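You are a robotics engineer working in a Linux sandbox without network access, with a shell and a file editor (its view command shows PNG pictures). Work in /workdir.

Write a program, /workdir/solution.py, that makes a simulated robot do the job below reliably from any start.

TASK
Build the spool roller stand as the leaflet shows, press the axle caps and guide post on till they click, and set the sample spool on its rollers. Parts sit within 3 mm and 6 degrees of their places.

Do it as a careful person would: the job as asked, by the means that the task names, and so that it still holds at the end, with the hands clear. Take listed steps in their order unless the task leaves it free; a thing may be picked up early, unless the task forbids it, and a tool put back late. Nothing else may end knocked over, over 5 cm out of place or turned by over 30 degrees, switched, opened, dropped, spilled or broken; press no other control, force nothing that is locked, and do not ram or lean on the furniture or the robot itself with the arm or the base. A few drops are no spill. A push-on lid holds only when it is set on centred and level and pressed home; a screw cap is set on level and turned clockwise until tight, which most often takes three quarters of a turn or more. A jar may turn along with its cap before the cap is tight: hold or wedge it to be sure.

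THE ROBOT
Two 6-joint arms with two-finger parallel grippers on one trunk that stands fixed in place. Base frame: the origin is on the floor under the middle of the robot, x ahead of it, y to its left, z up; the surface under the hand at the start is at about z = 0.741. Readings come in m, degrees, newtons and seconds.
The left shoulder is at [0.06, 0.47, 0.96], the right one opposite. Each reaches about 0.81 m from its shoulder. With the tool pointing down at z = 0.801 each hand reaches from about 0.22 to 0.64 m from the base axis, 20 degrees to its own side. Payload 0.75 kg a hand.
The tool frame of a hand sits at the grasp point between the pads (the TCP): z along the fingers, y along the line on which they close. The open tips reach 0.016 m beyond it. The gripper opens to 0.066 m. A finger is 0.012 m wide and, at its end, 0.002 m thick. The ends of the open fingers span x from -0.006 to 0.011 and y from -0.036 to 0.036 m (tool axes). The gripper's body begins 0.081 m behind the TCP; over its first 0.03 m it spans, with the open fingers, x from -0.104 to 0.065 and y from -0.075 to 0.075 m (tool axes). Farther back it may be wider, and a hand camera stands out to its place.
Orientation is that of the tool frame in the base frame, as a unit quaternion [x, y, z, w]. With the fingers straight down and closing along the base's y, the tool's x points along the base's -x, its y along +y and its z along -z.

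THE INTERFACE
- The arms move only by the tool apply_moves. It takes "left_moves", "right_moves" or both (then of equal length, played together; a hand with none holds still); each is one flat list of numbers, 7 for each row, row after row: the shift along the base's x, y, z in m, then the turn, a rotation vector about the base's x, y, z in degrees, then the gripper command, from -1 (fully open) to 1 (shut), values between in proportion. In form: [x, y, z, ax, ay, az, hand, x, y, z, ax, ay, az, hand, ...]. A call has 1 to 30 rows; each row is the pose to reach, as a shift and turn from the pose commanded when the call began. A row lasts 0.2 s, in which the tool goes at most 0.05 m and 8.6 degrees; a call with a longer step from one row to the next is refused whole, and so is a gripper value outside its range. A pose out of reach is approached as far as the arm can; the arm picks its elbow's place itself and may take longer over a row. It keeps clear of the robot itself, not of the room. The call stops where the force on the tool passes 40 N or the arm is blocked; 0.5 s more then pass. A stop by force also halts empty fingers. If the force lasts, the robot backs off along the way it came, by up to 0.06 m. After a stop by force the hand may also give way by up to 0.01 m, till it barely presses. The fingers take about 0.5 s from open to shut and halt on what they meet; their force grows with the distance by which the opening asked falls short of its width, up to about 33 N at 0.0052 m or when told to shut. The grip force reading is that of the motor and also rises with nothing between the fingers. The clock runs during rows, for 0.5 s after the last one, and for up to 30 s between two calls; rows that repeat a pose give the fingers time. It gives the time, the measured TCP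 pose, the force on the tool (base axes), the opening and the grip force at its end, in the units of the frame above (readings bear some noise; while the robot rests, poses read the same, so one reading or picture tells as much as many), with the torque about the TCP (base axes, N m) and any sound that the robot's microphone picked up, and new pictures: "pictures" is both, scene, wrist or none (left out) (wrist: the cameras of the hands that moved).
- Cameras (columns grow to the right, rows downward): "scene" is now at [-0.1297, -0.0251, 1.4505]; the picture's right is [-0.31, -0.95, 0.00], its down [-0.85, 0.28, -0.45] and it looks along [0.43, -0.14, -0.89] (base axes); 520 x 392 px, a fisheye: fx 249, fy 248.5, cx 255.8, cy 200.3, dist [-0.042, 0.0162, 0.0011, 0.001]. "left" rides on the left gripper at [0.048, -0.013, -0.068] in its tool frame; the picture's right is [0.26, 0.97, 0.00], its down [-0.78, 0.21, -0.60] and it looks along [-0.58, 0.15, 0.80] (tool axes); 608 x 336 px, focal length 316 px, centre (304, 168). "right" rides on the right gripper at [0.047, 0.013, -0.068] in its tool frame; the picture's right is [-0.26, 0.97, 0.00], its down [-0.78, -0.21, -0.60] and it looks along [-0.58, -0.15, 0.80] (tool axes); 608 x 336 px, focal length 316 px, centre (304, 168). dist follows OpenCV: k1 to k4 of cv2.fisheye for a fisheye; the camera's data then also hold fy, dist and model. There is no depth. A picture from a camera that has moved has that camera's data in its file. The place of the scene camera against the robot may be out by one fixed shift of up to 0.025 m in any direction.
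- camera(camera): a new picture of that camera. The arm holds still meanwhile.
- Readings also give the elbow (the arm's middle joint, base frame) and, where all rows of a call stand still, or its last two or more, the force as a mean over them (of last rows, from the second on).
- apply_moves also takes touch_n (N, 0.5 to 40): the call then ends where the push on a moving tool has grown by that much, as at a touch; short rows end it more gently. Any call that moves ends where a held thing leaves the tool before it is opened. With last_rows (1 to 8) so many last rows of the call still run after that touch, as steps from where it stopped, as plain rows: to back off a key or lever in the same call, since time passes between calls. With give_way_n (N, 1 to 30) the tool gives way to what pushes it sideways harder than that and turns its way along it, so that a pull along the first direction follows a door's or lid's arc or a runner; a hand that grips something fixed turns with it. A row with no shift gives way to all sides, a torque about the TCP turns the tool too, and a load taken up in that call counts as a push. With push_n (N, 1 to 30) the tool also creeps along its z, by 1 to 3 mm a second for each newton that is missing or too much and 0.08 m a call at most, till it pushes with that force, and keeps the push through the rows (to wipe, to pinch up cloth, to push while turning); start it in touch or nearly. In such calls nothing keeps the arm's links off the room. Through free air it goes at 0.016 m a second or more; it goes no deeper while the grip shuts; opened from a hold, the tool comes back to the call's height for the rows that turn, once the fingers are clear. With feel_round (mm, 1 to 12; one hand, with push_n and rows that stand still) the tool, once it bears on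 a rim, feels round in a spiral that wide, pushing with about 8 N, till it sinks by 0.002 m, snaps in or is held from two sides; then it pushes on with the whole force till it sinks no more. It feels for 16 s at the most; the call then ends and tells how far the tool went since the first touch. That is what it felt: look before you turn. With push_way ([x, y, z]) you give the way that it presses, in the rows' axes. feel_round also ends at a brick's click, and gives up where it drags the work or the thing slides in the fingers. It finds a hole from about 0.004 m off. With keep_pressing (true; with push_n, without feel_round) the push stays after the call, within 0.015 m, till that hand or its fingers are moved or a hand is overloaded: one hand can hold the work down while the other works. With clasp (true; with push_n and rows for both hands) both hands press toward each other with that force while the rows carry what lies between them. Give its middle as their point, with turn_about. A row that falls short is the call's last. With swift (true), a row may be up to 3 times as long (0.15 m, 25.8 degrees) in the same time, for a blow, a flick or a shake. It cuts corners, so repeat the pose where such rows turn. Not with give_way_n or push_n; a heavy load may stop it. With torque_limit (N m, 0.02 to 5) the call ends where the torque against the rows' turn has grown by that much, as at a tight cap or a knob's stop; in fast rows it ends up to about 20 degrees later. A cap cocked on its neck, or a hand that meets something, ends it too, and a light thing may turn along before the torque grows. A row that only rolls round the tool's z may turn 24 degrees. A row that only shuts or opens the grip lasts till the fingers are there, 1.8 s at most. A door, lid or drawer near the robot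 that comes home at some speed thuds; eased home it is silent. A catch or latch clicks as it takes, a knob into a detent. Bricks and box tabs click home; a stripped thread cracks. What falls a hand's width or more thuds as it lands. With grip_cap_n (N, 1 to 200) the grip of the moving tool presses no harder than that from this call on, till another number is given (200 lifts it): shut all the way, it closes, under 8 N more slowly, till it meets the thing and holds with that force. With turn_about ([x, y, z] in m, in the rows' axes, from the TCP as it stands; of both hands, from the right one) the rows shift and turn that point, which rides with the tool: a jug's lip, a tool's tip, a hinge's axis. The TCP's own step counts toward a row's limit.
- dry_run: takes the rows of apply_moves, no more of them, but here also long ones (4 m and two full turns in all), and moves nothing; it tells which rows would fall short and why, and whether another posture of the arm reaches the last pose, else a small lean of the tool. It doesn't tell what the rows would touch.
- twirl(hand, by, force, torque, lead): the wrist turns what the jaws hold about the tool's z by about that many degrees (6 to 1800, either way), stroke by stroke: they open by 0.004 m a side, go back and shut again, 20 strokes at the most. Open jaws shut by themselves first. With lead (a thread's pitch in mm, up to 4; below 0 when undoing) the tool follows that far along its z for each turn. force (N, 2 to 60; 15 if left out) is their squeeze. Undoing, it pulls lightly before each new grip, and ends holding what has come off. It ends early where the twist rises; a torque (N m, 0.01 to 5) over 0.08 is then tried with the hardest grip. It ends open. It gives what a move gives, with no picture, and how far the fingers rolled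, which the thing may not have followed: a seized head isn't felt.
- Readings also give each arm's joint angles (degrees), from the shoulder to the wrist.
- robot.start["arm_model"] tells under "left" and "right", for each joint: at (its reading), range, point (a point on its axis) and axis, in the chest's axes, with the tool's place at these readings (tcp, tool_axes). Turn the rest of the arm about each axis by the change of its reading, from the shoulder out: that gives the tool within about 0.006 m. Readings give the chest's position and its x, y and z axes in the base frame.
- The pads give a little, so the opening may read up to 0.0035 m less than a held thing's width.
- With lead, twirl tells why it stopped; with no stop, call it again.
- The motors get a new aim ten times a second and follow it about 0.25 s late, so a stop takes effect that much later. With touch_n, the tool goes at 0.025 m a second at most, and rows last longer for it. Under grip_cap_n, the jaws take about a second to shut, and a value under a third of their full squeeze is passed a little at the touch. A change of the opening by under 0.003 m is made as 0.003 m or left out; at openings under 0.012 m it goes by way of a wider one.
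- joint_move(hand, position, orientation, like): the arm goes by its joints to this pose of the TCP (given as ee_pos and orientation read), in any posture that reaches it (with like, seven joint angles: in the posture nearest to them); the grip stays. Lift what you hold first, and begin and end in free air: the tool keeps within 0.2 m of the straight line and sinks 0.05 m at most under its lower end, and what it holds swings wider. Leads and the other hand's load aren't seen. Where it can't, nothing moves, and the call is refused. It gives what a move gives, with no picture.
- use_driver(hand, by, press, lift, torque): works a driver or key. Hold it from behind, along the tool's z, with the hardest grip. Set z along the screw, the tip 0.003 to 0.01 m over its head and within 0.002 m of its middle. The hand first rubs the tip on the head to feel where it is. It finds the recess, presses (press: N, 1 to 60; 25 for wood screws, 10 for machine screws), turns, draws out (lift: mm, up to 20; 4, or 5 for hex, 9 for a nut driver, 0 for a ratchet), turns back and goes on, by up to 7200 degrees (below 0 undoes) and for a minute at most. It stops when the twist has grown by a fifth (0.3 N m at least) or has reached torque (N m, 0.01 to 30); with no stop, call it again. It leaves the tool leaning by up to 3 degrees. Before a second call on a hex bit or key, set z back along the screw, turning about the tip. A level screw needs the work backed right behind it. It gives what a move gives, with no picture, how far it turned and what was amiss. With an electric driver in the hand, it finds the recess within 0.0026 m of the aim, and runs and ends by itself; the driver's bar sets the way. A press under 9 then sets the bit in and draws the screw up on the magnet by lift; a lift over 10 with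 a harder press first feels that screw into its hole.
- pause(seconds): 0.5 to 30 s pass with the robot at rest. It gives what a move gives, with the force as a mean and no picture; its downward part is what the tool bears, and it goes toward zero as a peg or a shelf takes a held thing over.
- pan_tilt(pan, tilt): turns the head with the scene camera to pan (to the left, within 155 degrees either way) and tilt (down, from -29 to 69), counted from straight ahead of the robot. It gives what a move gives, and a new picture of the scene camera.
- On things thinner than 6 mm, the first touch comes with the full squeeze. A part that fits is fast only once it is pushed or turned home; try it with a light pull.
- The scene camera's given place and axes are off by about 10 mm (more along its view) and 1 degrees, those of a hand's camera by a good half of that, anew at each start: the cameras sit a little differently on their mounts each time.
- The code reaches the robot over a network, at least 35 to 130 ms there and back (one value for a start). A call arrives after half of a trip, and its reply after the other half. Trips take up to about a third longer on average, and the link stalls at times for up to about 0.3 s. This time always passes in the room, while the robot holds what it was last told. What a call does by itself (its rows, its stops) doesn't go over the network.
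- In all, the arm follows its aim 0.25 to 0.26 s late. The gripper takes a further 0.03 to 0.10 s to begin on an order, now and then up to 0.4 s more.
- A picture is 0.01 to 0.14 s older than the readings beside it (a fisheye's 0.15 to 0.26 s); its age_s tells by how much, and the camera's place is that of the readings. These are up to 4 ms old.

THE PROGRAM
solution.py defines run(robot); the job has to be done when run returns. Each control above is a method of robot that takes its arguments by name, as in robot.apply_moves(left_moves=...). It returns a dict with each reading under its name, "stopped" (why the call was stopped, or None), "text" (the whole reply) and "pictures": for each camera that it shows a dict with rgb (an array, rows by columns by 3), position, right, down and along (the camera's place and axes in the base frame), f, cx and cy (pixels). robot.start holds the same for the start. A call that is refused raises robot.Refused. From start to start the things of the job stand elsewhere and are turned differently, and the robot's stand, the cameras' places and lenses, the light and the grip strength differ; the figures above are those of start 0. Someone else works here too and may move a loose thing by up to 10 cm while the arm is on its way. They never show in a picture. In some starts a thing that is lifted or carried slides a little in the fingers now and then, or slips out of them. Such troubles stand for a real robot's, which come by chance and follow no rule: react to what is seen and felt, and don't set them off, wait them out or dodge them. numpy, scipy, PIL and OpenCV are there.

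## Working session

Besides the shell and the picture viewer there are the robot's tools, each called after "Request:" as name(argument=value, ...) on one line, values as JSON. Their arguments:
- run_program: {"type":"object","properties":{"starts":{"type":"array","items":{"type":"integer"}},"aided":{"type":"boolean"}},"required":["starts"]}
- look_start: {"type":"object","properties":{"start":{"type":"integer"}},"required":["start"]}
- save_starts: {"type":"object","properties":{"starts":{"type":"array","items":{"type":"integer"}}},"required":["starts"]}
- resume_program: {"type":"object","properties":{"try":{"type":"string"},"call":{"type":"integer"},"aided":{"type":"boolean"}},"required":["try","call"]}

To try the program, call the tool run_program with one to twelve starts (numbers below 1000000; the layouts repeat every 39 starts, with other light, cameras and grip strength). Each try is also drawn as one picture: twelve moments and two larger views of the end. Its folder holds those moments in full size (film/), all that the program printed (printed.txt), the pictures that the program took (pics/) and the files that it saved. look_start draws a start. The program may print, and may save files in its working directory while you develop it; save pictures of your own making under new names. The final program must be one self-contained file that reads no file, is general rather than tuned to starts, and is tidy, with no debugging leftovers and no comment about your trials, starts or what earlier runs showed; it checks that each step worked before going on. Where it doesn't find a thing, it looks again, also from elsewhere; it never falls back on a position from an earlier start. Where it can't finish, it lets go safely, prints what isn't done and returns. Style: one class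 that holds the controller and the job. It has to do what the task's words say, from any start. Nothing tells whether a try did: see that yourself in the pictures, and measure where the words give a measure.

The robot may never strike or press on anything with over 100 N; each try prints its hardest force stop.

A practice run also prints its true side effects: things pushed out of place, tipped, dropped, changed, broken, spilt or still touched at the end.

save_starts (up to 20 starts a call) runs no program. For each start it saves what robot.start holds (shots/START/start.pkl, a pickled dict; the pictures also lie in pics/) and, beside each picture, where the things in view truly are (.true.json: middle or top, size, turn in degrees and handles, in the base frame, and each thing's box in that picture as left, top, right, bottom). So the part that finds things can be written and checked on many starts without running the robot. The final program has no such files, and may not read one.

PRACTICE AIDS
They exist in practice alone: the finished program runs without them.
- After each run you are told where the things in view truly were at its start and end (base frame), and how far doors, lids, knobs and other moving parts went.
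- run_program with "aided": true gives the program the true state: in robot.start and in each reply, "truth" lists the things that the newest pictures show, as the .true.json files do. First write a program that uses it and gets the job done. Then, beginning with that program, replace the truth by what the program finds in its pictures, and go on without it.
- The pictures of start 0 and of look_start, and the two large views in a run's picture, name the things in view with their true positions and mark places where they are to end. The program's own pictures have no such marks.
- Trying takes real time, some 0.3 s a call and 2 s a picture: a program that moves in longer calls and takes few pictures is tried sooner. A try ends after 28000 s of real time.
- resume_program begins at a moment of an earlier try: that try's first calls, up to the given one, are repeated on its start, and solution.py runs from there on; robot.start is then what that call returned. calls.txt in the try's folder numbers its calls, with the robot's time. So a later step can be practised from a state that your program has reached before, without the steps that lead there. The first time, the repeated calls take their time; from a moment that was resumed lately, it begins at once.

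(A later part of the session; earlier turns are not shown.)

```bash
cd /workdir && cat src/74_handle.py
```

```text
    # ------------------------------------------------------------ handling

    def recheck(self, thing, views, prior=IN_PLACE):
        """Corrects a thing's pose from fresh views. Returns the fit, or None if the thing is not about there.

        Glints and shadows can hold a fit fast, so a poor one is begun again from poses round about.
        """
        count = 50 if thing.kind.shape.radius < 60 * MM else 4
        jolts = np.random.default_rng(0).normal(size=(count, 6)) @ inv(np.linalg.cholesky(prior))
        best = self.match(thing, views, thing.pose, prior, (8, 5, 3, 2))
        for start in [[(24, 16, 12, 8, 5, 3, 2)]] + [[(5, 3, 2), jolt] for jolt in jolts]:
            if best.support > 0.75 or best.shown < 5:
                break
            found = self.match(thing, views, thing.pose, prior, *start)
            if found.support > best.support + 0.04 and found.shown > 15:
                best = found
        if best.support > 0.5 and best.shown > 15:
            self.shift(thing, best.pose)
            return best
        return None

    def tie(self, view, thing):
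        """Corrects the place of a view's camera by a thing that it should show; tells whether it does."""
        known = thing.pose
        found = self.recheck(thing, [view])
        view.camera = known @ inv(thing.pose) @ view.camera
        self.shift(thing, known)
        return bool(found)

    def way_up(self, thing):
        """The two shifts that free a thing: straight up, unless it lies under the trunk."""
        covered = collide(TRUNK, np.eye(4), thing.kind.shape, pose(LIFT) @ thing.pose, 5 * MM)
        return (Z * 11 * MM, X * 40 * MM) if covered else (LIFT / 8, LIFT * 7 / 8)

    def pick_station(self, thing, *gone):
        return make_station(thing.kind, thing.pose @ thing.kind.alike, sum(self.way_up(thing)), self.table,
                            self.bodies(thing, *gone) + self.fence, placed(self.group(thing)[1:], thing.pose))

    def table_station(self, thing, T):
        return make_station(thing.kind, T @ thing.kind.alike, LIFT, self.table, self.bodies(thing) + self.fence)

    def loose_parts(self):
        return [part for part in self.parts if not (part.on or part.lost)]

    def room(self, base, way=()):
        """The space that the base needs on its way to a pose, and that the axles need there."""
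        return [(WORK_ROOM, base)] * (self.done < AXLES_DONE) + [(FOOTPRINT, T) for T in way]

    def in_the_way(self, room):
        return [part for part in self.loose_parts()
                if any(collide(shape, T, part.kind.shape, part.pose, 4 * MM) for shape, T in room)]

    def stand(self, stage, base):
        """The bodies of the stand on a base at this pose once so many steps are done, and the others that stay."""
        built = [(BASE.shape, base)] + [(step.kind.shape, base @ step.seat) for step in STEPS[:stage]]
        return built, self.bodies(self.base, *self.parts[:stage], *self.in_the_way(self.room(base))) + self.fence

    def seat_station(self, number, base):
        """Where a step's part is let go, on a base at this pose. A hand that is weak there costs more."""
        step, (built, around) = STEPS[number], self.stand(number + 1, base)
        station = make_station(step.kind, base @ pose(step.way * step.short) @ step.seat @ step.kind.freedom,
                               base[:3, :3] @ step.way * (step.depth + RUN_UP - step.short), self.table, around,
                               built[:-1])
        for costs, side in zip(station.costs, HANDS if step.holds else ()):
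            costs += (26 / thrust(step, base, side)) ** 5
        return station

    def backing(self, number, base, pusher):
        """How the other hand holds the base against a pusher's hand, or None."""
        return choose_touch(HANDS[pusher == 'left'], STEPS[number].holds, base, sum(self.stand(number + 1, base), []),
                            self.table)

    def pressing(self, number, base):
        """The best hand and grip for pressing a step's part home, and one of its ratchets if it has any; or None.

        A cap that does not click has pushed its axle back, so the next time the axle is pressed against it.
        """
        presses, ratchets = STEPS[number].presses, STEPS[number].ratchets
        if STEPS[number].kind is CAP and self.parts[number].presses % 2:
            presses, ratchets = STEPS[number - 2].presses, presses
        plans, obstacles = [], sum(self.stand(max(number, self.done) + 1, base), [])
        for (side, other), grip in product((HANDS, HANDS[::-1]), presses):
            plan = choose_touch(side, [grip], base, obstacles, self.table)
            if plan:
                plan.ratchet = choose_touch(other, ratchets, base, obstacles, self.table,
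                                            [body for T in plan.way for body in hand_bodies(T, grip.opening)])
                plan.cost += plan.ratchet.cost if plan.ratchet else 0
                if plan.ratchet or not ratchets:
                    plans.append(plan)
        return min(plans, key=lambda plan: plan.cost, default=None)

    def step_station(self, number, base):
        """A step's seat, with the cost of holding the base added where it has to be held."""
        station = self.seat_station(number, base)
        for costs, side in zip(station.costs, HANDS if STEPS[number].holds else ()):
            backing = self.backing(number, base, side)
            costs += backing.cost if backing else np.inf
        return station

    def approach(self, arm, tool):
        """Goes in along the fingers from just behind a tool pose."""
        arm.engaged = True
        self.glide(arm, tool @ pose(-Z * 18 * MM), within=1.2 * MM)
        self.glide(arm, tool @ pose(-Z * 2 * MM), stride=9 * MM)
        self.glide(arm, tool, within=0.7 * MM)

    def close_on(self, arm, thing, grip):
        self.approach(arm, thing.pose @ grip.tool)
        self.set_fingers(arm, 0)
        if not -4 * MM < arm.width - grip.width < 2 * MM:
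            self.release(arm)
            raise RuntimeError(f'the fingers missed the {thing.kind.name}')

    def feel_shaft(self, arm, axle, grip):
        """Corrects a racked axle's height by setting a finger on its shaft, where that does not tip it.

        The head stands out so little that its grip leaves no room for an error in height.
        """
        tool = axle.pose @ grip.tool
        self.set_fingers(arm, 56)
        arm.engaged = True
        self.glide(arm, tool @ pose(-Z * 6 * MM), within=1.2 * MM)
        self.glide(arm, tool @ pose(Z * 4 * MM), stride=2 * MM, free=False)
        beyond = (apply(inv(arm.pose), apply(axle.pose, 21 * MM * X)) - FINGERTIPS)[2] - 4 * MM
        print('dbg shaft', round(beyond / MM, 1))
        self.shift(axle, pose(-beyond * tool[:3, 2]) @ axle.pose)
        self.glide(arm, tool @ pose(-Z * 18 * MM), stride=25 * MM)
        self.set_fingers(arm, grip.opening)

    def seize(self, thing, *targets):
        """Takes hold of a thing with a grip that also serves these stations; returns the arm and the last pose."""
        for _ in range(4):
            if thing.lost:
                self.refind(thing)
            plan = choose_grip(self.pick_station(thing), *targets)
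            if not plan:
                break
            arm = self.arms[plan.side]
            self.shift(thing, plan.poses[0])
            self.park(self.other(arm))
            self.set_fingers(arm, plan.grip.opening)
            self.travel(arm, thing.pose @ plan.grip.tool @ BACK_OFF)
            view = self.look(arm)
            for member in [thing.on] * (thing.on not in (None, self.base)) + [thing]:
                if not self.recheck(member, [view]):
                    self.refind(member)
                    break
            else:
                if norm(gap(plan.poses[0], thing.pose)[:3]) < 8 * MM:
                    if thing.on and thing.on.kind is AXLE_RACK and plan.grip.width == 14 * MM:
                        self.feel_shaft(arm, thing, plan.grip)
                    self.close_on(arm, thing, plan.grip)
                    arm.load, arm.grip, arm.source, thing.on = thing, plan.grip, (thing.pose, thing.on), None
                    return arm, plan.poses[-1]
        thing.lost = not thing.on
        raise RuntimeError(f'the {thing.kind.name} cannot be gripped')

    def lift(self, arm, shifts=()):
        for shift in shifts or self.way_up(arm.load):
            self.glide(arm, pose(shift) @ arm.pose, free=False)
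        self.check_grip(arm)

    def gauge(self, thing, views, prior):
        """Corrects a thing's pose by one view after the other; tells whether any of them shows it."""
        seen = False
        for view in views:
            found = self.recheck(thing, [view], prior)
            if found:
                seen, prior = True, inv(inv(prior + found.information) + inv(BETWEEN_HANDS))
        return seen

    def check_grip(self, arm):
        if arm.width < arm.grip.width - 4 * MM:
            raise RuntimeError(f'the {arm.load.kind.name} slipped out of the fingers')

    def inspect(self, arm, views):
        """Measures how the load really lies in the fingers; tells whether the views show it."""
        self.check_grip(arm)
        sway = 5 if arm.load.kind is AXLE else 2
        prior = certainty((1.5, 0.5, 1.5, sway, 5, 1.5), arm.load.pose, arm.pose @ pose(FINGERTIPS))
        return bool(self.recheck(arm.load, views, prior) or self.gauge(arm.load, views, prior))

    def holding_at(self, arm, T):
        """The tool pose that brings the load to a pose."""
        return T @ inv(arm.load.pose) @ arm.pose

    def release(self, arm):
        """Lets go of whatever the fingers hold or bear on, and draws them back."""
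        self.ease_off()
        arm.load = None
        if arm.width > 2 * MM:
            self.set_fingers(arm, min(OPEN, round(arm.width / MM + 9)))
        self.glide(arm, arm.pose @ BACK_OFF, stride=16 * MM)
        arm.engaged = False

    def set_down(self, arm, T, on=None):
        """Puts the load down on the table or on a rack."""
        thing = arm.load
        self.travel(arm, self.holding_at(arm, pose(LIFT) @ T))
        self.inspect(arm, [self.look(arm)])
        self.glide(arm, self.holding_at(arm, pose(Z * (15 if on else 4) * MM) @ T), within=MM)
        self.glide(arm, self.holding_at(arm, pose(-Z * MM) @ T), stride=6 * MM, free=False)
        self.release(arm)
        self.shift(thing, T)
        thing.on = on

    def move_to_spot(self, thing, T):
        """Sets a thing down elsewhere on the table."""
        arm, goal = self.seize(thing, self.table_station(thing, T))
        self.lift(arm)
        self.set_down(arm, goal)
        self.confirm(thing)

    def confirm(self, thing):
        """Looks whether a thing on the table is where it should be, and else searches for it."""
        if thing.lost or not self.recheck(thing, [self.view_of(thing.pose[:3, 3], 0.13 + thing.kind.shape.radius)], ON_TABLE):
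            self.refind(thing)

    def line_up(self, arm, step, seat):
        """Hovers the load before its seat and measures both with the cameras of both hands.

        The free hand looks across the other's line of sight, or at the edge of the spool, which hides its own foot.
        """
        tool, way = self.holding_at(arm, self.base.pose @ seat), self.base.pose[:3, :3] @ step.way
        sight = tool[:3, :3] @ (Y if step.kind is SPOOL else FINGERTIPS - arm.mount[:3, 3])
        hover = pose(way * (step.depth + RUN_UP)) @ tool
        self.travel(arm, hover @ BACK_OFF)
        wide = self.look(arm)
        self.glide(arm, hover)
        second = self.view_of(apply(arm.load.pose, step.nose) - way * RUN_UP,
                              0.16 + step.kind.shape.radius, np.cross([way, -way], sight),
                              hand_bodies(tool, OPEN) + hand_bodies(tool @ BACK_OFF, OPEN))
        own = self.look(arm)
        if not self.gauge(self.base, [second, wide, own], IN_PLACE):
            raise RuntimeError('the base does not show where it should be')
        if not self.inspect(arm, [own] + [second] * self.tie(second, self.base)):
            raise RuntimeError(f'the {step.kind.name} lies askew in the fingers')

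    def hold_base(self, backing):
        """Grips the base and presses it onto the table; returns the arm that does."""
        arm = self.arms[backing.side]
        self.reach_for(arm, backing.grip)
        self.close_on(arm, self.base, backing.grip)
        arm.stay = arm.q
        self.brace(arm, -Z * HOLD_DOWN)
        return arm

    def reach_for(self, arm, grip):
        """Brings an empty hand before a grip on the stand, and sees from there just where the stand is."""
        if not self.other(arm).engaged:
            self.park(self.other(arm))
        self.set_fingers(arm, grip.opening)
        self.travel(arm, self.base.pose @ grip.tool @ BACK_OFF)
        if not self.recheck(self.base, [self.look(arm)]):
            raise RuntimeError('the base does not show where it should be')

    def brace(self, arm, force):
        """Has a hand that rests on the stand bear on it with a force."""
        arm.push = wrench(force)
        self.hop(arm, self.command(arm, arm.stay, 0))

    def jolt(self, arm, force):
        """Adds a force to the hand's push for a moment."""
        beyond = arm.aim + lead(arm.side, arm.q, wrench(force)) + sag(arm.side, arm.q)
        path = np.linspace(arm.aim, beyond, 2 + int(row_count(arm.side, arm.aim, beyond) / 1.1))
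        self.send(arm, [*path[1:], *path[-2::-1]])

    def feed(self, arm, step, home, end, limit, helper=None, patience=1):
        """Pushes a step's part in till it is so far out, snaps or sticks; returns how far out it is then.

        Home is the tool's pose on the base with the part in its seat. The soft arm would swerve if it were
        just sent beyond what stops it, so slow going is turned into a straight push, up to a limit in newtons.
        """
        def place(out):
            given = apply(helper.pose - forward(helper.side, helper.stay), FINGERTIPS) * [1, 1, 0] if helper else 0
            return pose(given) @ self.base.pose @ withdrawn(step, out) @ home

        way = self.base.pose[:3, :3] @ step.way
        out = least = apply(arm.pose - place(0), FINGERTIPS) @ way
        force, stride, trim, stalls = 0, MM, np.zeros(3), 0
        while out > end and not self.clicked and stalls < patience:
            try:
                if helper:
                    self.brace(helper, min(0.8 * force, strength(helper.side, helper.pose[:3, 3], way) - 1) * way
                               - Z * HOLD_DOWN)
                arm.push = wrench(-way * force)
                self.drive(arm, inverse(arm.side, pose(trim) @ place(out - stride)), free=False)
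                if stalls and force >= limit:
                    self.jolt(arm, -way * min(4 + 2 * stalls, 12))
            except RuntimeError:
                if arm.load:
                    self.check_grip(arm)
                force, stalls = 0.6 * force, stalls + 1
            gain = apply(place(out) - arm.pose, FINGERTIPS) @ way
            out -= gain
            aside = apply(arm.pose - place(out), FINGERTIPS)
            print('dbg feed', f'{force:.0f}{"j" * bool(stalls and force >= limit)}:{out / MM:.1f}', *[(self.base.pose[:3, :3].T @ aside / MM).round(1)[1:]] * int(norm(aside) > 1.5 * MM))
            if norm(aside) > 12 * MM:
                break
            least, stalls = (out, 0) if out < least - MM else (least, stalls + (force >= limit))
            trim = np.clip(trim - 0.3 * aside * (gain < 4 * MM), -3 * MM, 3 * MM)
            force = np.clip(force + np.clip(2 - gain / MM, -3, 2), 0, limit)
            stride = np.clip(gain, 0.5 * MM, 2 * MM)
        return out

    def hook(self, plan):
        """Sets a fingertip down on a roller behind its far flange, and bears on it; returns the arm that does."""
        arm, way = self.arms[plan.side], self.base.pose[:3, 0]
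        self.reach_for(arm, plan.grip)
        self.approach(arm, self.base.pose @ plan.grip.tool)
        arm.stay = arm.q
        self.brace(arm, 15 * np.cross(way, np.cross(arm.pose[:3, 2], way)))
        return arm

    def ratchet(self, arm):
        """Draws a far bearing onto the axle by its play in the pocket; tells whether the fingers caught it."""
        opening = arm.opening
        self.set_fingers(arm, 4)
        caught = arm.width > 8 * MM
        self.set_fingers(arm, opening)
        self.brace(arm, arm.push[:3])
        return caught

    def press_axle(self, plan, out):
        """Shuts the fingers on an axle's head like a vice till they get no further; returns the way that is left.

        The hand follows as they close. They can push the axle through one tight bearing, but not through
        two at once, so they take turns with the other hand's ratchet.
        """
        arm, grip, helper, stalls = self.arms[plan.side], plan.grip, plan.ratchet and self.hook(plan.ratchet), 0
        self.reach_for(arm, grip)
        self.approach(arm, self.base.pose @ grip.at(min(out, (OPEN - 3) * MM - grip.shut)))
        while out > -6 * MM and stalls < (4 if out > -MM else 2):
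            before, hardest = arm.width, arm.opening < arm.width / MM - 10.5
            if not hardest:
                self.set_fingers(arm, arm.opening - 3.2)
            elif not (helper and self.ratchet(helper)):
                break
            out = arm.width - grip.shut
            self.drive(arm, inverse(arm.side, self.base.pose @ grip.at(out)), free=False)
            stalls = stalls + hardest if before - arm.width < 0.25 * MM else 0
            print('dbg vice', 'r' * int(hardest), round(self.reply[arm.side + '_grip_force']), round(out / MM, 1))
        arm.push = wrench(-Z * 6)
        self.drive(arm, inverse(arm.side, pose(-Z * 1.5 * MM) @ arm.pose), free=False)
        self.set_fingers(arm, arm.width / MM - 2.5)
        self.release(arm)
        if helper:
            self.release(helper)
        return max(out + 2 * MM, 0)

    def press_cap(self, plan):
        """Squeezes a cap toward the roller's flange, harder and harder till it clicks."""
        arm, shut = self.hook(plan), plan.grip.shut
        while not self.clicked and arm.opening > shut / MM - 14 and arm.width > shut - 4 * MM:
            self.set_fingers(arm, arm.opening - 3.2)
            print('dbg vice', round(self.reply[arm.side + '_grip_force']), round((arm.width - plan.grip.shut) / MM, 1))
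        if arm.width < shut - 4 * MM:
            self.ease_off()
            self.glide(arm, arm.pose @ pose(-Z * 15 * MM), free=False)
        elif not self.clicked:
            self.brace(arm, 1.5 * arm.push[:3] + 10 * self.base.pose[:3, 0])
        self.release(arm)

    def press_down(self, step, plan, out):
        """Presses on top of a part with shut fingers, till it clicks or sinks no further."""
        arm = self.arms[plan.side]
        self.reach_for(arm, plan.grip)
        self.approach(arm, self.base.pose @ pose(Z * out) @ plan.grip.tool)
        self.feed(arm, step, plan.grip.tool, -12 * MM, 32 if step.kind is POST else 16)
        self.release(arm)

    def press_home(self, number, out):
        """Presses a step's part, which stands so far out of its seat, all the way in."""
        step, plan, left = STEPS[number], self.pressing(number, self.base.pose), 0
        self.parts[number].presses += 1
        if not plan:
            raise RuntimeError(f'no hand can press the {step.kind.name} home')
        if step.kind is AXLE:
            left = self.press_axle(plan, out)
        elif plan.ratchet:
            self.press_axle(plan, 3 * MM)
        elif step.kind is CAP:
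            self.press_cap(plan)
        else:
            self.press_down(step, plan, out)
        self.parts[number].pose[:3, 3] = apply(self.base.pose, step.seat[:3, 3] + step.way * left)

    def ease_off(self):
        """Takes the push off both hands where they are."""
        holds = [(arm, arm.q, arm.push) for arm in self.arms.values() if arm.push.any()]
        for share, (arm, q, push) in product((0.8, 0.6, 0.4, 0.2, 0), holds):
            arm.push = push * share
            self.drive(arm, q, free=False)

    def advance(self, arm, step, seat, out, **how):
        """Moves the load till it is so far out of its seat; tells whether it got about there."""
        T = self.base.pose @ withdrawn(step, out) @ seat
        self.glide(arm, self.holding_at(arm, T), focus=apply(T, step.nose), **how)
        return (inv(self.base.pose) @ arm.load.pose - seat)[:3, 3] @ step.way < max(out + 3.5 * MM, step.short + 5 * MM)

    def offer(self, arm, step, seat):
        """Brings the load's nose exactly before the mouth of its seat."""
        self.advance(arm, step, seat, step.depth + RUN_UP - 2 * MM, within=1.2 * MM)
        self.advance(arm, step, seat, step.depth + 2 * MM, stride=3 * MM, within=0.7 * MM)

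    def slip_in(self, arm, number, seat):
        """Puts a load that needs no force into its seat and lets go; tells whether it went in.

        Where it comes to stand on the rim, it is slid a little to each side. A cap is waggled up and down,
        as the base would slide away rather than raise the hand.
        """
        step = STEPS[number]
        asides = [pose(2.2 * MM * np.cross(step.way, axis)) for axis in (0 * X, Y, -Y, X + Z, -X - Z)]
        self.offer(arm, step, seat)
        for out in np.linspace(step.depth, step.short - MM, 5)[1:]:
            aside = next((T for T in asides if self.advance(arm, step, T @ seat, out, free=False)), None)
            if aside is None:
                self.advance(arm, step, seat, step.depth + RUN_UP, stride=4 * MM, free=False)
                return False
            seat = aside @ seat
            if step.kind is CAP:
                self.advance(arm, step, at(z=2) @ seat, out, free=False)
        arm.load.on = self.base
        self.release(arm)
        return True

    def find_bore(self, arm, step, seat, helper):
        """Pecks at the near bearing with an axle's nose, in the middle and round about; tells whether it sank in."""
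        outs = []
        for y, z in (0, 0), (0, -3), (0, 3), (0, 0), (2.8, -1.6), (-2.8, -1.6), (2.8, 1.6), (-2.8, 1.6):
            self.offer(arm, step, at(0, y, z) @ seat)
            out = self.feed(arm, step, self.holding_at(arm, at(0, y, z) @ seat), step.depth - 5 * MM, 5, helper)
            if out < np.clip(max(outs, default=0) - 2 * MM, step.depth - 3.3 * MM, step.depth - 1.5 * MM):
                return True
            outs.append(out)
            arm.push = np.zeros(6)
        return False

    def pass_bearing(self, arm, step, seat, limit, helper):
        """Pushes an axle's nose through the near bearing into the roller; tells whether it got into the bearing.

        The hand keeps the nose down, and slackens where it sticks so that the bearing can settle.
        """
        home = dipped(step, 49, 3) @ self.holding_at(arm, seat)
        for _ in range(4):
            out = self.feed(arm, step, home, IN_ROLLER, limit, helper, 3)
            if out <= IN_ROLLER:
                break
            self.ease_off()
            self.glide(arm, self.base.pose @ withdrawn(step, out + 4 * MM) @ home, free=False)
        return out < IN_BEARING

    def thread(self, arm, number, seat):
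        """Pushes an axle through the near bearing and the roller, and lets go; tells whether it found the bore."""
        step, known, axle = STEPS[number], self.base.pose, arm.load
        backing, limit = self.backing(number, known, arm.side), min(24, thrust(step, known, arm.side))
        if not backing:
            raise RuntimeError('no hand can hold the base')
        helper = self.hold_base(backing)
        self.shift(self.base, known)
        self.recheck(self.base, [self.look(arm)], SLID)
        end = step.short - (4 if axle.on else 1) * MM
        if (axle.on or self.find_bore(arm, step, seat, helper)) and self.pass_bearing(arm, step, seat, limit, helper):
            axle.on = self.base
            out = self.feed(arm, step, self.holding_at(arm, seat), end, limit, helper, 9)
            axle.pose, arm.load = self.base.pose @ pose(step.way * out) @ seat, None
            self.release(arm)
        else:
            axle.on = None
            self.ease_off()
            self.advance(arm, step, seat, step.depth + RUN_UP, stride=4 * MM, free=False)
        self.release(helper)
        return bool(axle.on)

    def put_in(self, number):
        """Fetches a step's part and brings it into its seat; where it snags, measures anew and tries again."""
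        step, thing = STEPS[number], self.parts[number]
        if thing.on is not self.base:
            self.bring_within_reach(thing, self.step_station(number, self.base.pose))
        known = self.base.pose
        arm, goal = self.seize(thing, self.step_station(number, known))
        seat, seated = pose(step.seat[:3, 3], twist(inv(known) @ goal)[3:]), arm.source[1] is self.base
        if seated and step.kind is AXLE:
            thing.on = self.base
        else:
            self.lift(arm, [known[:3, :3] @ step.way * length * MM for length in (4, 28) if seated])
        for _ in range(3):
            if not thing.on:
                self.line_up(arm, step, seat)
            if (self.thread if step.kind is AXLE else self.slip_in)(arm, number, seat):
                return
        raise RuntimeError(f'the {step.kind.name} does not go in')

    def seating(self, number):
        """Sees how far a step's part, or a roller's higher end, stands out of its seat. Infinite if not in line."""
        step, thing = STEPS[number], self.parts[number]
        tail = -0.6 * step.nose
        if thing.on is self.base and self.lies_in(thing, self.base, self.lodged(thing, step), tail):
            T = inv(self.base.pose) @ thing.pose
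            offset, askew = apply(T - step.seat, tail), norm(np.cross(T[:3, 0], X))
            print('seat', number, (offset / MM).round(1), round(askew / DEG, 1))
            play, lean = (4, 2) if step.kind is SPOOL else (7 if step.short else 2.7, 12)
            if norm(np.cross(offset, step.way)) < play * MM and askew < lean * DEG:
                return offset @ step.way + (step.kind is ROLLER) * abs(T[2, 0]) * 36 * MM
        return np.inf
```

```bash
cd /workdir && cat src/10_head.py src/70_control.py src/72_look.py
```

```text
"""Builds the spool roller stand with two arms.

The hand cameras fit solid models of the parts to their pictures, so every grasp and every
insertion is aimed by what the hand sees, not by what its motors read. Lengths are in metres and
angles in radians; the solid models are written in millimetres.
"""
from contextlib import suppress
from functools import cache, partial
from itertools import islice, product, tee
from types import SimpleNamespace as Record

import cv2
import numpy as np
from numpy.linalg import inv, norm
from scipy.linalg import block_diag
from scipy.spatial.transform import Rotation

MM = 0.001
DEG = np.pi / 180
X, Y, Z = np.eye(3)
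HANDS = ('left', 'right')


# ---------------------------------------------------------------- poses

def pose(shift=(0, 0, 0), turn=(0, 0, 0)):
    """The 4 x 4 matrix of a rotation vector followed by a shift."""
    T = np.eye(4)
    T[:3, :3] = cv2.Rodrigues(np.array(turn, float))[0]
    T[:3, 3] = shift
    return T


def nudge(step):
    """The pose of six numbers: a shift and a rotation vector."""
    return pose(step[:3], step[3:])


def twist(T):
    """The shift and rotation vector of a pose."""
    return np.r_[T[:3, 3], Rotation.from_matrix(T[:3, :3]).as_rotvec()]


def apply(T, points):
    return np.asarray(points) @ T[:3, :3].T + T[:3, 3]


def gap(A, B):
    """Shift and turn that lead from pose A to pose B, in the axes that both are given in."""
    return np.r_[B[:3, 3] - A[:3, 3], twist(B @ inv(A))[3:]]


def moved(T, step):
    """Pose T shifted, and turned about its own origin, in the axes that it is given in."""
    result = pose(turn=step[3:]) @ T
    result[:3, 3] = T[:3, 3] + step[:3]
    return result


def frame(origin, z, y):
    """The pose with this z axis whose y axis lies nearest to the given one."""
    x = unit(np.cross(y, z))
    return np.vstack([np.c_[x, np.cross(unit(z), x), unit(z), origin], [0, 0, 0, 1]])


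def turns(axis, count):
    """So many evenly spaced turns about an axis."""
    return np.array([pose(turn=axis * 2 * np.pi * k / count) for k in range(count)])


def unit(v):
    return v / (norm(v, axis=-1, keepdims=True) + 1e-12)


# ---------------------------------------------------------------- the controller and the job

OPEN = 66
PLATE = 3.6 * MM
PARKED = {side: at(330, y, 1040, Y * 180) for side, y in zip(HANDS, (420, -420))}
ON_TABLE = certainty((20, 20, 0.3, 0.15, 0.15, 10))
ANYHOW = certainty((30, 30, 30, 5, 5, 10))
IN_PLACE = certainty((3, 3, 0.4, 0.2, 0.2, 3))
SLID = certainty((1, 1, 0.01, 0.01, 0.01, 1))
BETWEEN_HANDS = certainty((0.4, 0.4, 0.3, 0.2, 0.2, 0.2))


class Builder:
    """Moves the arms, keeps track of the things on the table and works through the leaflet."""

    def __init__(self, robot):
        self.robot, self.table, self.things, self.fence = robot, 0.741, [], [(TRUNK, np.eye(4))]
        self.base, self.parts, self.outline, self.done, self.clicked = None, [], None, 0, False
        self.arms = {}
        for side in HANDS:
            picture = robot.start['pictures'][side]
            camera = frame(picture['position'], np.array(picture['along']), picture['down'])
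            self.arms[side] = Record(
                side=side, mount=inv(forward(side, read_joints(side, robot.start))) @ camera, pose=np.eye(4),
                offset=np.zeros(6), sureness=np.diag(np.radians([1, 0.4, 0.6, 2, 1.5, 3]) ** -2),
                bias=np.zeros(6), drag=np.zeros(6), lessons=0, push=np.zeros(6), opening=OPEN,
                load=None, engaged=False)
        self.read(robot.start)

    # ------------------------------------------------------------ moving

    def other(self, arm):
        return self.arms[HANDS[arm.side == 'left']]

    def listen(self, reply):
        self.clicked |= 'snap' in reply['text'] or 'click' in reply['text']
        return reply

    def read(self, reply):
        self.reply = self.listen(reply)
        for side, arm in self.arms.items():
            before, arm.q = arm.pose, read_joints(side, reply) + arm.offset
            arm.pose, arm.width = forward(side, arm.q), reply[side + '_grip_width']
            if arm.load:
                self.shift(arm.load, arm.pose @ inv(before) @ arm.load.pose)

    def command(self, arm, q, way):
        """The motor angles that bring the soft joints to q against weight, friction and the wanted push."""
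        push = arm.push + wrench(Z * (arm.load.kind.weight if arm.load else 0))
        return q - arm.offset + lead(arm.side, q, push) + arm.bias + way * (friction(arm.side, q) + arm.drag)

    def aim_at(self, arm, aim):
        """Sends the motors to these angles outright, which is more exact than by rows."""
        T = forward(arm.side, aim)
        self.read(self.robot.joint_move(hand=arm.side, position=T[:3, 3].tolist(),
                                        orientation=Rotation.from_matrix(T[:3, :3]).as_quat().tolist(),
                                        like=self.reply[arm.side + '_joint angles']))
        arm.aim = aim

    def anchor(self, arm):
        """Tells an arm to stay where it is, so that later rows start from a known command."""
        arm.push = np.zeros(6)
        self.aim_at(arm, self.command(arm, arm.q, 0))

    def heed_stop(self, arm):
        stopped = self.reply['stopped']
        if stopped:
            self.anchor(arm)
            self.anchor(self.other(arm))
            raise RuntimeError(stopped)

    def send(self, arm, path):
        """Plays motor angles, a row each."""
        for first in range(0, len(path), 30):
            aims = path[first:first + 30]
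            steps = np.array([gap(forward(arm.side, arm.aim), forward(arm.side, aim)) for aim in aims])
            rows = np.c_[steps[:, :3], steps[:, 3:] / DEG, np.full(len(aims), 1 - 2 * arm.opening / OPEN)]
            self.read(self.robot.apply_moves(**{arm.side + '_moves': rows.ravel().tolist()}))
            arm.aim = aims[-1]
            self.heed_stop(arm)

    def hop(self, arm, aim):
        """Makes a short move."""
        try:
            self.aim_at(arm, aim)
            self.heed_stop(arm)
        except self.robot.Refused:
            self.send(arm, np.linspace(arm.aim, aim, 4 + int(row_count(arm.side, arm.aim, aim)))[1:])

    def drive(self, arm, q, free=True):
        """Moves an arm straight to joint angles. In free air, what it misses by teaches its bias and drag."""
        way = np.sign(q - arm.q) * (abs(q - arm.q) > 0.03 * DEG)
        first, last = self.command(arm, arm.q, way), self.command(arm, q, way)
        rows = row_count(arm.side, first, last)
        if rows > 0.1 and abs(first - arm.aim).max() > 0.5 * DEG:
            self.hop(arm, first)
        if rows < 0.5:
            self.hop(arm, last)
        else:
            shares = (1 - np.cos(np.linspace(0, np.pi, 3 + int(1.6 * rows)))) / 2
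            self.send(arm, first + np.outer(shares[1:], last - first))
            arm.lessons = 0
        if free:
            arm.lessons += 1
            miss = np.clip(q - arm.q, -0.5 * DEG, 0.5 * DEG) / (min(arm.lessons + 3, 9) if rows < 0.5 else 9)
            arm.bias += miss * abs(way)
            arm.drag += 0.6 * miss * way

    def joints_for(self, arm, T, focus):
        """Joint angles for a tool pose. A slight change is made without the elbow, and is exact at the focus."""
        q = inverse(arm.side, T)
        if abs(q[2] - arm.q[2]) < 0.8 * DEG:
            rows = jacobian(arm.side, q, focus) * np.repeat([1, 0.03], 3)[:, None]
            q += (arm.q[2] - q[2]) * np.insert(-np.linalg.pinv(np.delete(rows, 2, 1)) @ rows[:, 2], 2, 1)
        return q

    def glide(self, arm, T, stride=15 * MM, within=np.inf, focus=None, free=True):
        """Moves the tool along a line in strides, then corrects till the focus is within so much of its place."""
        focus = apply(T, FINGERTIPS) if focus is None else focus
        start, step = arm.pose, gap(arm.pose, T)
        for share in np.linspace(0, 1, 2 + int(norm(step[:3]) / stride))[1:]:
            U = moved(start, step * share)
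            self.drive(arm, self.joints_for(arm, U, focus), free)
        for attempt in range(12):
            if norm(apply(arm.pose @ inv(T), focus) - focus) < within * (1 + attempt / 10):
                break
            self.drive(arm, self.joints_for(arm, T, focus), free)

    def route(self, arm, goal, margin=15 * MM, swerve=0 * X):
        """Joint angles along the lowest way to a tool pose that keeps a margin from everything, or None."""
        loads = placed(self.group(arm.load), inv(arm.pose) @ arm.load.pose) if arm.load else []
        obstacles = self.bodies(arm.load) + self.fence + self.hand(self.other(arm))
        ends = np.array([apply(T, FINGERTIPS) for T in (arm.pose, goal)])
        for shy, height in product((0, 0.04), (0, 0.08, 0.11, 0.15, 0.2, 0.26, 0.32)):
            knots = [arm.q, inverse(arm.side, goal)]
            for T in arm.pose, goal:
                rise = self.table + height - T[2, 3]
                if rise > 0:
                    home, apart = unit(np.array([SHOULDER[arm.side] - T[:3, 3], (T - self.other(arm).pose)[:3, 3]]))
                    above = pose(rise * (Z + swerve) + (0.25 * rise * home + shy * apart) * [1, 1, 0]) @ T
                    knots.insert(-1, np.clip(inverse(arm.side, above), JOINT_LOW, JOINT_HIGH))
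            tools = (forward(arm.side, q) for a, b in zip(knots, knots[1:])
                     for q in np.linspace(a, b, 2 + int(2 * row_count(arm.side, a, b)))[1:])
            if all(is_clear(arm.side, T, round(arm.width / MM), obstacles, self.table,
                            min(margin, 0.2 * norm(ends - apply(T, FINGERTIPS), axis=1).min()), loads) for T in tools):
                return knots[1:]
        return None

    def travel(self, arm, goal):
        knots = self.route(arm, goal)
        if knots is None:
            self.glide(arm, pose(LIFT) @ arm.pose)
            options = product((15 * MM, 7 * MM, 2 * MM, 0), 0.4 * np.array([0 * X, X, Y, -X, -Y]))
            knots = next(filter(None, (self.route(arm, goal, *option) for option in options)), None)
        if knots is None:
            raise RuntimeError('there is no free way for the hand')
        for q in knots:
            self.drive(arm, q)

    def park(self, arm):
        """Takes an arm out of the way, after the other one if that one hems it in."""
        other = self.other(arm)
        if norm(gap(arm.pose, PARKED[arm.side])) > 0.05:
            if not other.engaged and not self.route(arm, PARKED[arm.side]):
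                self.travel(other, PARKED[other.side])
            self.travel(arm, PARKED[arm.side])

    def set_fingers(self, arm, opening):
        """Opens the fingers to so many millimetres; 0 grips."""
        if opening != arm.opening:
            arm.opening = opening
            self.send(arm, [arm.aim] * 3)

    # ------------------------------------------------------------ what lies where

    def add(self, kind, T=np.eye(4), on=None):
        """Notes a thing, along with what a rack of its kind holds. It counts as lost until it is seen."""
        thing = Record(number=len(self.things), kind=kind, pose=T, on=on, lost=on is None, presses=0)
        self.things.append(thing)
        for rider, offset in kind.holds:
            self.add(rider, T @ offset, thing)
        return thing

    def family(self, thing):
        return [thing] + [rider for rider in self.things if rider.on is thing]

    def shift(self, thing, T):
        change = nudge(twist(T)) @ inv(thing.pose)
        for member in self.family(thing):
            member.pose = change @ member.pose

    def group(self, thing):
        """The shapes of a thing and of what lies on it, with their poses in its frame."""
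        return [(member.kind.shape, inv(thing.pose) @ member.pose) for member in self.family(thing)]

    def bodies(self, *but):
        """Shape and pose of every thing whose place is known, but for these and what lies on them."""
        return [(thing.kind.shape, thing.pose) for thing in self.things
                if not (thing.on or thing).lost and thing not in but and not (thing.on and thing.on in but)]

    def hand(self, arm):
        return hand_bodies(arm.pose, round(arm.width / MM))

    # ------------------------------------------------------------ looking

    def look(self, arm):
        picture = self.listen(self.robot.camera(camera=arm.side))['pictures'][arm.side]
        view = make_view(picture['rgb'], arm.pose @ arm.mount, picture['f'], (picture['cx'] - 0.5, picture['cy'] - 0.5))
        view.fingers, view.q, view.hand = finger_shape(round(arm.width / MM, 1)), arm.q, self.hand(self.other(arm))
        view.hidden = grown(render(view, [(view.fingers, arm.pose)]), 3)
        return view

    def match(self, thing, views, guess, prior, reaches=(16, 12, 8, 5, 3, 2), jolt=np.zeros(6)):
        """Fits a thing and what lies on it to views, with everything else in the way."""
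        sights = [(view, self.group(thing), self.bodies(thing) + view.hand) for view in views]
        return fit(sights, guess, prior, reaches, jolt)

    def viewpoints(self, arm, point, distance):
        """Tool poses whose camera sees a point between the fingertips from about so far, and their costs."""
        eye = frame(arm.mount[:3, 3], FINGERTIPS - arm.mount[:3, 3], Y)
        tools, costs = [], []
        for tilt, scale in product((8, 22, 36, 50, 60), (1, 1.25, 1.6, 2.1, 2.8)):
            eyes = turns(Z, 12)[:, None] @ at(turn=Y * (180 - tilt)) @ pose(-Z * distance * scale) @ turns(Z, 12)
            tools.append(pose(point) @ eyes.reshape(-1, 4, 4) @ inv(eye))
            costs.append(0.5 * strain(arm.side, tools[-1]) + ((tilt - 25) / 40) ** 2 + 2 * (scale - 1))
        return np.vstack(tools), np.concatenate(costs)

    def go_first(self, arm, point, tools, costs, obstacles=()):
        """Travels to the cheapest viewpoint with room around it and a free line of sight; tells whether it did."""
        solid = self.bodies() + self.fence + self.hand(self.other(arm)) + list(obstacles)
        screens = [(shape, inv(T)) for shape, T in solid if not engulfs(shape, T, point, 10 * MM)]
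        roomy = (T for T in tools[np.argsort(costs)[:min(2000, np.isfinite(costs).sum())]]
                 if all(cast(shape, (U @ T @ arm.mount)[:3, 3], apply(U, [point])) > 1 for shape, U in screens)
                 and is_clear(arm.side, T, OPEN, solid, self.table, 25 * MM))
        for T in islice(roomy, 60):
            if self.route(arm, T):
                self.travel(arm, T)
                self.set_fingers(arm, OPEN)
                return True
        return False

    def view_of(self, point, distance, sides=(0 * Z,), obstacles=()):
        """A view of a point by whichever free hand gets the better one, if possible from one of these sides."""
        options = []
        for arm in [arm for arm in self.arms.values() if not arm.load]:
            tools, costs = self.viewpoints(arm, point, distance)
            costs += 0.1 * norm(inverse(arm.side, tools) - arm.q, axis=1)
            costs -= 6 * (unit((tools @ arm.mount)[:, :3, 3] - point) @ unit(np.atleast_2d(sides)).T).max(1)
            options.append((arm, tools, costs))
        for arm, tools, costs in sorted(options, key=lambda option: option[2].min()):
            if not self.other(arm).load:
                self.park(self.other(arm))
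            if self.go_first(arm, point, tools, costs, obstacles):
                return self.look(arm)
        raise RuntimeError('no camera gets a view of the place')

    def overviews(self):
        """Views from high up: the middle of the table first, then its sides, then all from other angles."""
        for toward, y in product((Z, Z + 0.5 * Y, Z - 0.5 * Y), (0.14, -0.14, 0.42, -0.42)):
            yield self.view_of(np.array([0.42 - 0.1 * abs(y), y, self.table]), 0.42, toward)

    def sightings(self, thing, view, prior=ON_TABLE, rests=1):
        """The fits of a thing to the patches of its colour in a view, the most convincing first."""
        guesses = detect(view, thing.kind, self.group(thing), thing.kind.rests[:rests], self.table,
                         self.bodies(thing) + view.hand)
        guesses = [guess for guess in guesses if not any(engulfs(*body, guess.pose[:3, 3], MM) for body in self.fence)]
        fits = []
        for guess in guesses[:9]:
            middle = guess.pose[:3, 3]
            if any(engulfs(*body, np.r_[middle[:2], self.table + PLATE], MM) for body in self.bodies(thing)):
                middle[:] = backproject(view, project(view, middle)[0], middle[2] + PLATE)
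            found = self.match(thing, [view], guess.pose, prior)
            found.merit = found.whole * found.shown ** 0.25 * guess.overlap ** 0.5
            if found.support > 0.5 and found.shown > 12:
                fits.append(found)
        return sorted(fits, key=lambda found: -found.merit)

    def find(self, thing, views, rests=1):
        """Looks for a thing in views, and takes a sighting for true once a second, closer view bears it out."""
        thing.on, thing.lost, tried = None, True, []
        for view in views:
            for sighting in self.sightings(thing, view, rests=rests):
                point = sighting.pose[:3, 3]
                if sum(norm(point - other) < 15 * MM for other in tried) > 3 * (sighting.support > 0.8):
                    continue
                tried.append(point)
                closer = self.view_of(point, 0.13 + 1.2 * thing.kind.shape.radius, view.camera[:3, 3] - point)
                fits = [self.match(thing, [closer], sighting.pose, ON_TABLE), *self.sightings(thing, closer, rests=rests)]
                for found in sorted(fits, key=lambda found: -found.whole * found.shown ** 0.25):
                    if found.whole > 0.6 and found.shown > 15 and norm(found.pose[:3, 3] - point) < 15 * MM:
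                        self.shift(thing, found.pose)
                        thing.lost = thing.kind is CAP and not self.find_hole(thing)
                        if not thing.lost:
                            return
                        break
        raise RuntimeError(f'the {thing.kind.name} is nowhere to be seen')

    def find_hole(self, cap):
        """Looks at a cap's ends and notes the open one as its front; tells whether the views show which that is."""
        for _ in range(2):
            if cap.pose[2, 0] > -0.5:
                view = self.view_of(cap.pose[:3, 3], 0.14, cap.pose[:3, 0] + 0.3 * Z)
                if not self.recheck(cap, [view]):
                    return False
                print('dbg hole', round(hollowness(view, cap.pose), 3))
                if hollowness(view, cap.pose) > 0.2:
                    return True
            cap.pose = cap.pose @ at(turn=Z * 180)
            if cap.pose[2, 0] < -0.5:
                return True
        return False

    def lodged(self, thing, step):
        """How a part would lie on the base if let go in a step's seat. An axle stays as far out, and droops."""
        T = inv(self.base.pose) @ thing.pose
        if step.kind is not AXLE:
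            return T if thing.on is self.base else step.seat
        return (withdrawn(step, np.clip(T[0, 3] - step.seat[0, 3], 0, step.depth), -7)
                @ frame(step.seat[:3, 3], T[:3, 2] * (Y + Z), np.cross(T[:3, 2], X)))

    def empty_seats(self, thing):
        """The free seats for a part, on the racks and on the base."""
        seats = [(rack, seat) for rack in self.things for held, seat in rack.kind.holds if held is thing.kind]
        seats += [(self.base, self.lodged(thing, step)) for step in STEPS if step.kind is thing.kind]
        return [(holder, seat) for holder, seat in seats
                if all(norm((rider.pose - holder.pose @ seat)[:3, 3]) > 8 * MM
                       for rider in self.family(holder) if rider.kind is thing.kind)]

    def lies_in(self, thing, holder, seat, focus=0 * X):
        """Looks at a seat from two sides or more. If the thing is about there, notes just how it lies."""
        outward, views = X * np.sign(apply(seat, focus)[0]), []
        thing.on, thing.pose = holder, holder.pose @ seat
        slide, roll = 8 if thing.kind is AXLE else 2, 20 if thing.kind in (AXLE, CAP) else 4
        slack = certainty((slide, 2, 2, roll, 4, 4), thing.pose, thing.pose @ pose(-focus))
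        for toward in Y + 0.6 * outward, -Y + 0.6 * outward, outward:
            view = self.view_of(apply(thing.pose, focus), 0.15 + thing.kind.shape.radius,
                                holder.pose[:3, :3] @ (Z + 0.8 * toward))
            if not (self.tie(view, holder) if views else self.recheck(holder, [view])):
                raise RuntimeError(f'the {holder.kind.name} does not show where it should be')
            views.append(view)
            found = len(views) > 1 and self.recheck(thing, views[-2:], slack)
            if len(views) > 1 and thing.kind is CAP:
                found = (found.support if found else 0.35) + blackness(views[-2:], thing.pose) > 1.05
            if found:
                thing.lost = False
                return True
        thing.on, thing.lost = None, True
        return False

    def refind(self, thing):
        """Looks for a thing that is not where it was: in the seats below it, around that place, then everywhere."""
        thing.on, thing.lost = None, True
        point = np.r_[thing.pose[:2, 3], self.table]
        for holder, seat in self.empty_seats(thing):
            if norm((holder.pose @ seat)[:2, 3] - point[:2]) < 40 * MM and self.lies_in(thing, holder, seat):
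                return
        nearby = (self.view_of(point, 0.3, toward) for toward in (Z, Z - 0.6 * X))
        self.find(thing, (view for views in (nearby, self.overviews()) for view in views), rests=None)

    def calibrate_camera(self, arm):
        """Finds how the camera sits on the hand from its pictures of the fingers, if need be in another light."""
        fits = []
        for turn in 0, 70, -70:
            self.travel(arm, PARKED[arm.side] @ at(turn=Z * turn))
            views = []
            for opening in 20, 44, OPEN:
                self.set_fingers(arm, opening)
                views.append(self.look(arm))
                views[-1].camera, views[-1].hidden[:] = arm.mount, False
            fits.append(fit_fingers(views))
            if fits[-1].support > 0.82:
                break
        arm.mount = inv(max(fits, key=lambda found: found.support).pose) @ arm.mount

    def sight_base(self, view):
        """A convincing fit of the base to a view, or None."""
        fits = self.sightings(self.base, view, ANYHOW) + [self.match(self.base, [view], self.base.pose, ANYHOW)]
        return next((found for found in fits if found.support > 0.8 and found.shown > 80), None)

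    def circle_base(self, arm, distance, height, count):
        """Sees the base from postures as unlike as can be, with the fingertips above a height."""
        self.park(self.other(arm))
        point, seen = self.base.pose[:3, 3], []
        tools, costs = self.viewpoints(arm, point, distance)
        costs[(tools[:, 2, 3] < self.table + height) | (tools[:, 2, 2] > -0.65)] = np.inf
        joints, novelty = inverse(arm.side, tools) * [2, 2, 2, 1, 2, 0.5], np.full(len(tools), 2.0)
        for _ in range(count):
            if self.go_first(arm, point, tools, costs - 2 * novelty):
                novelty = np.minimum(novelty, norm(joints - arm.q * [2, 2, 2, 1, 2, 0.5], axis=1))
                found = self.sight_base(self.look(arm))
                if found:
                    seen.append(Record(arm=arm, reading=arm.q - arm.offset, base=inv(arm.pose) @ found.pose,
                                       information=found.information))
        return seen

    def calibrate_arms(self, distance, height, count):
        """Finds the joints' offsets and the table's height that make all views of the base agree."""
        for _ in range(3):
            seen = [sight for arm in self.arms.values() for sight in self.circle_base(arm, distance, height, count)]
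            if len(seen) >= count:
                offsets, sureness, base, misfit = solve_offsets(list(self.arms.values()), seen)
                if misfit < 1.8 * MM:
                    for arm, offset, sure in zip(self.arms.values(), offsets, sureness):
                        arm.offset, arm.sureness = offset, sure
                    for thing in self.things:
                        thing.pose = pose(Z * (base[2, 3] - self.table)) @ thing.pose
                    self.table = base[2, 3]
                    self.shift(self.base, base)
                    self.read(self.reply)
                    return
            self.find_base()
        raise RuntimeError('the views of the base do not agree')

    def find_base(self):
        found = next(filter(None, map(self.sight_base, self.overviews())), None)
        if not found:
            raise RuntimeError('the base is nowhere to be seen')
        self.shift(self.base, found.pose)
        self.base.lost = False

    def survey(self):
        """Calibrates cameras and arms, and finds the whole kit."""
        del self.things[:], self.fence[1:]
        for arm in self.arms.values():
            self.anchor(arm)
            self.park(arm)
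            self.calibrate_camera(arm)
        self.base = self.add(BASE)
        self.find_base()
        self.calibrate_arms(0.29, 0.19, 6)
        views = tee(self.overviews(), 6)
        axle_rack, bearing_rack = self.add(AXLE_RACK), self.add(BEARING_RACK)
        self.find(axle_rack, views[0])
        self.find(bearing_rack, views[1])
        behind = frame(Z * self.table + self.base.pose[:3, 3] * [1, 1, 0], Z,
                       np.cross(Z, axle_rack.pose[:3, 3] - bearing_rack.pose[:3, 3]))
        depth = max(apply(inv(behind) @ T, shape.corners)[:, 1].max() for shape, T in self.bodies())
        self.fence.append((LEAFLET, behind @ pose(Y * (depth + 5 * MM))))
        for kind, stream in zip((POST, CAP, CAP), views[2:]):
            self.find(self.add(kind), stream)
        kit = hull(*(apply(T, shape.corners) for shape, T in self.bodies()))
        self.outline = hull(kit, *(bare_table(view, self.table, kit) for view in islice(views[5], 2)))
        for step in STEPS:
            self.parts.append(next(thing for thing in self.things if thing.kind is step.kind and thing not in self.parts))
```

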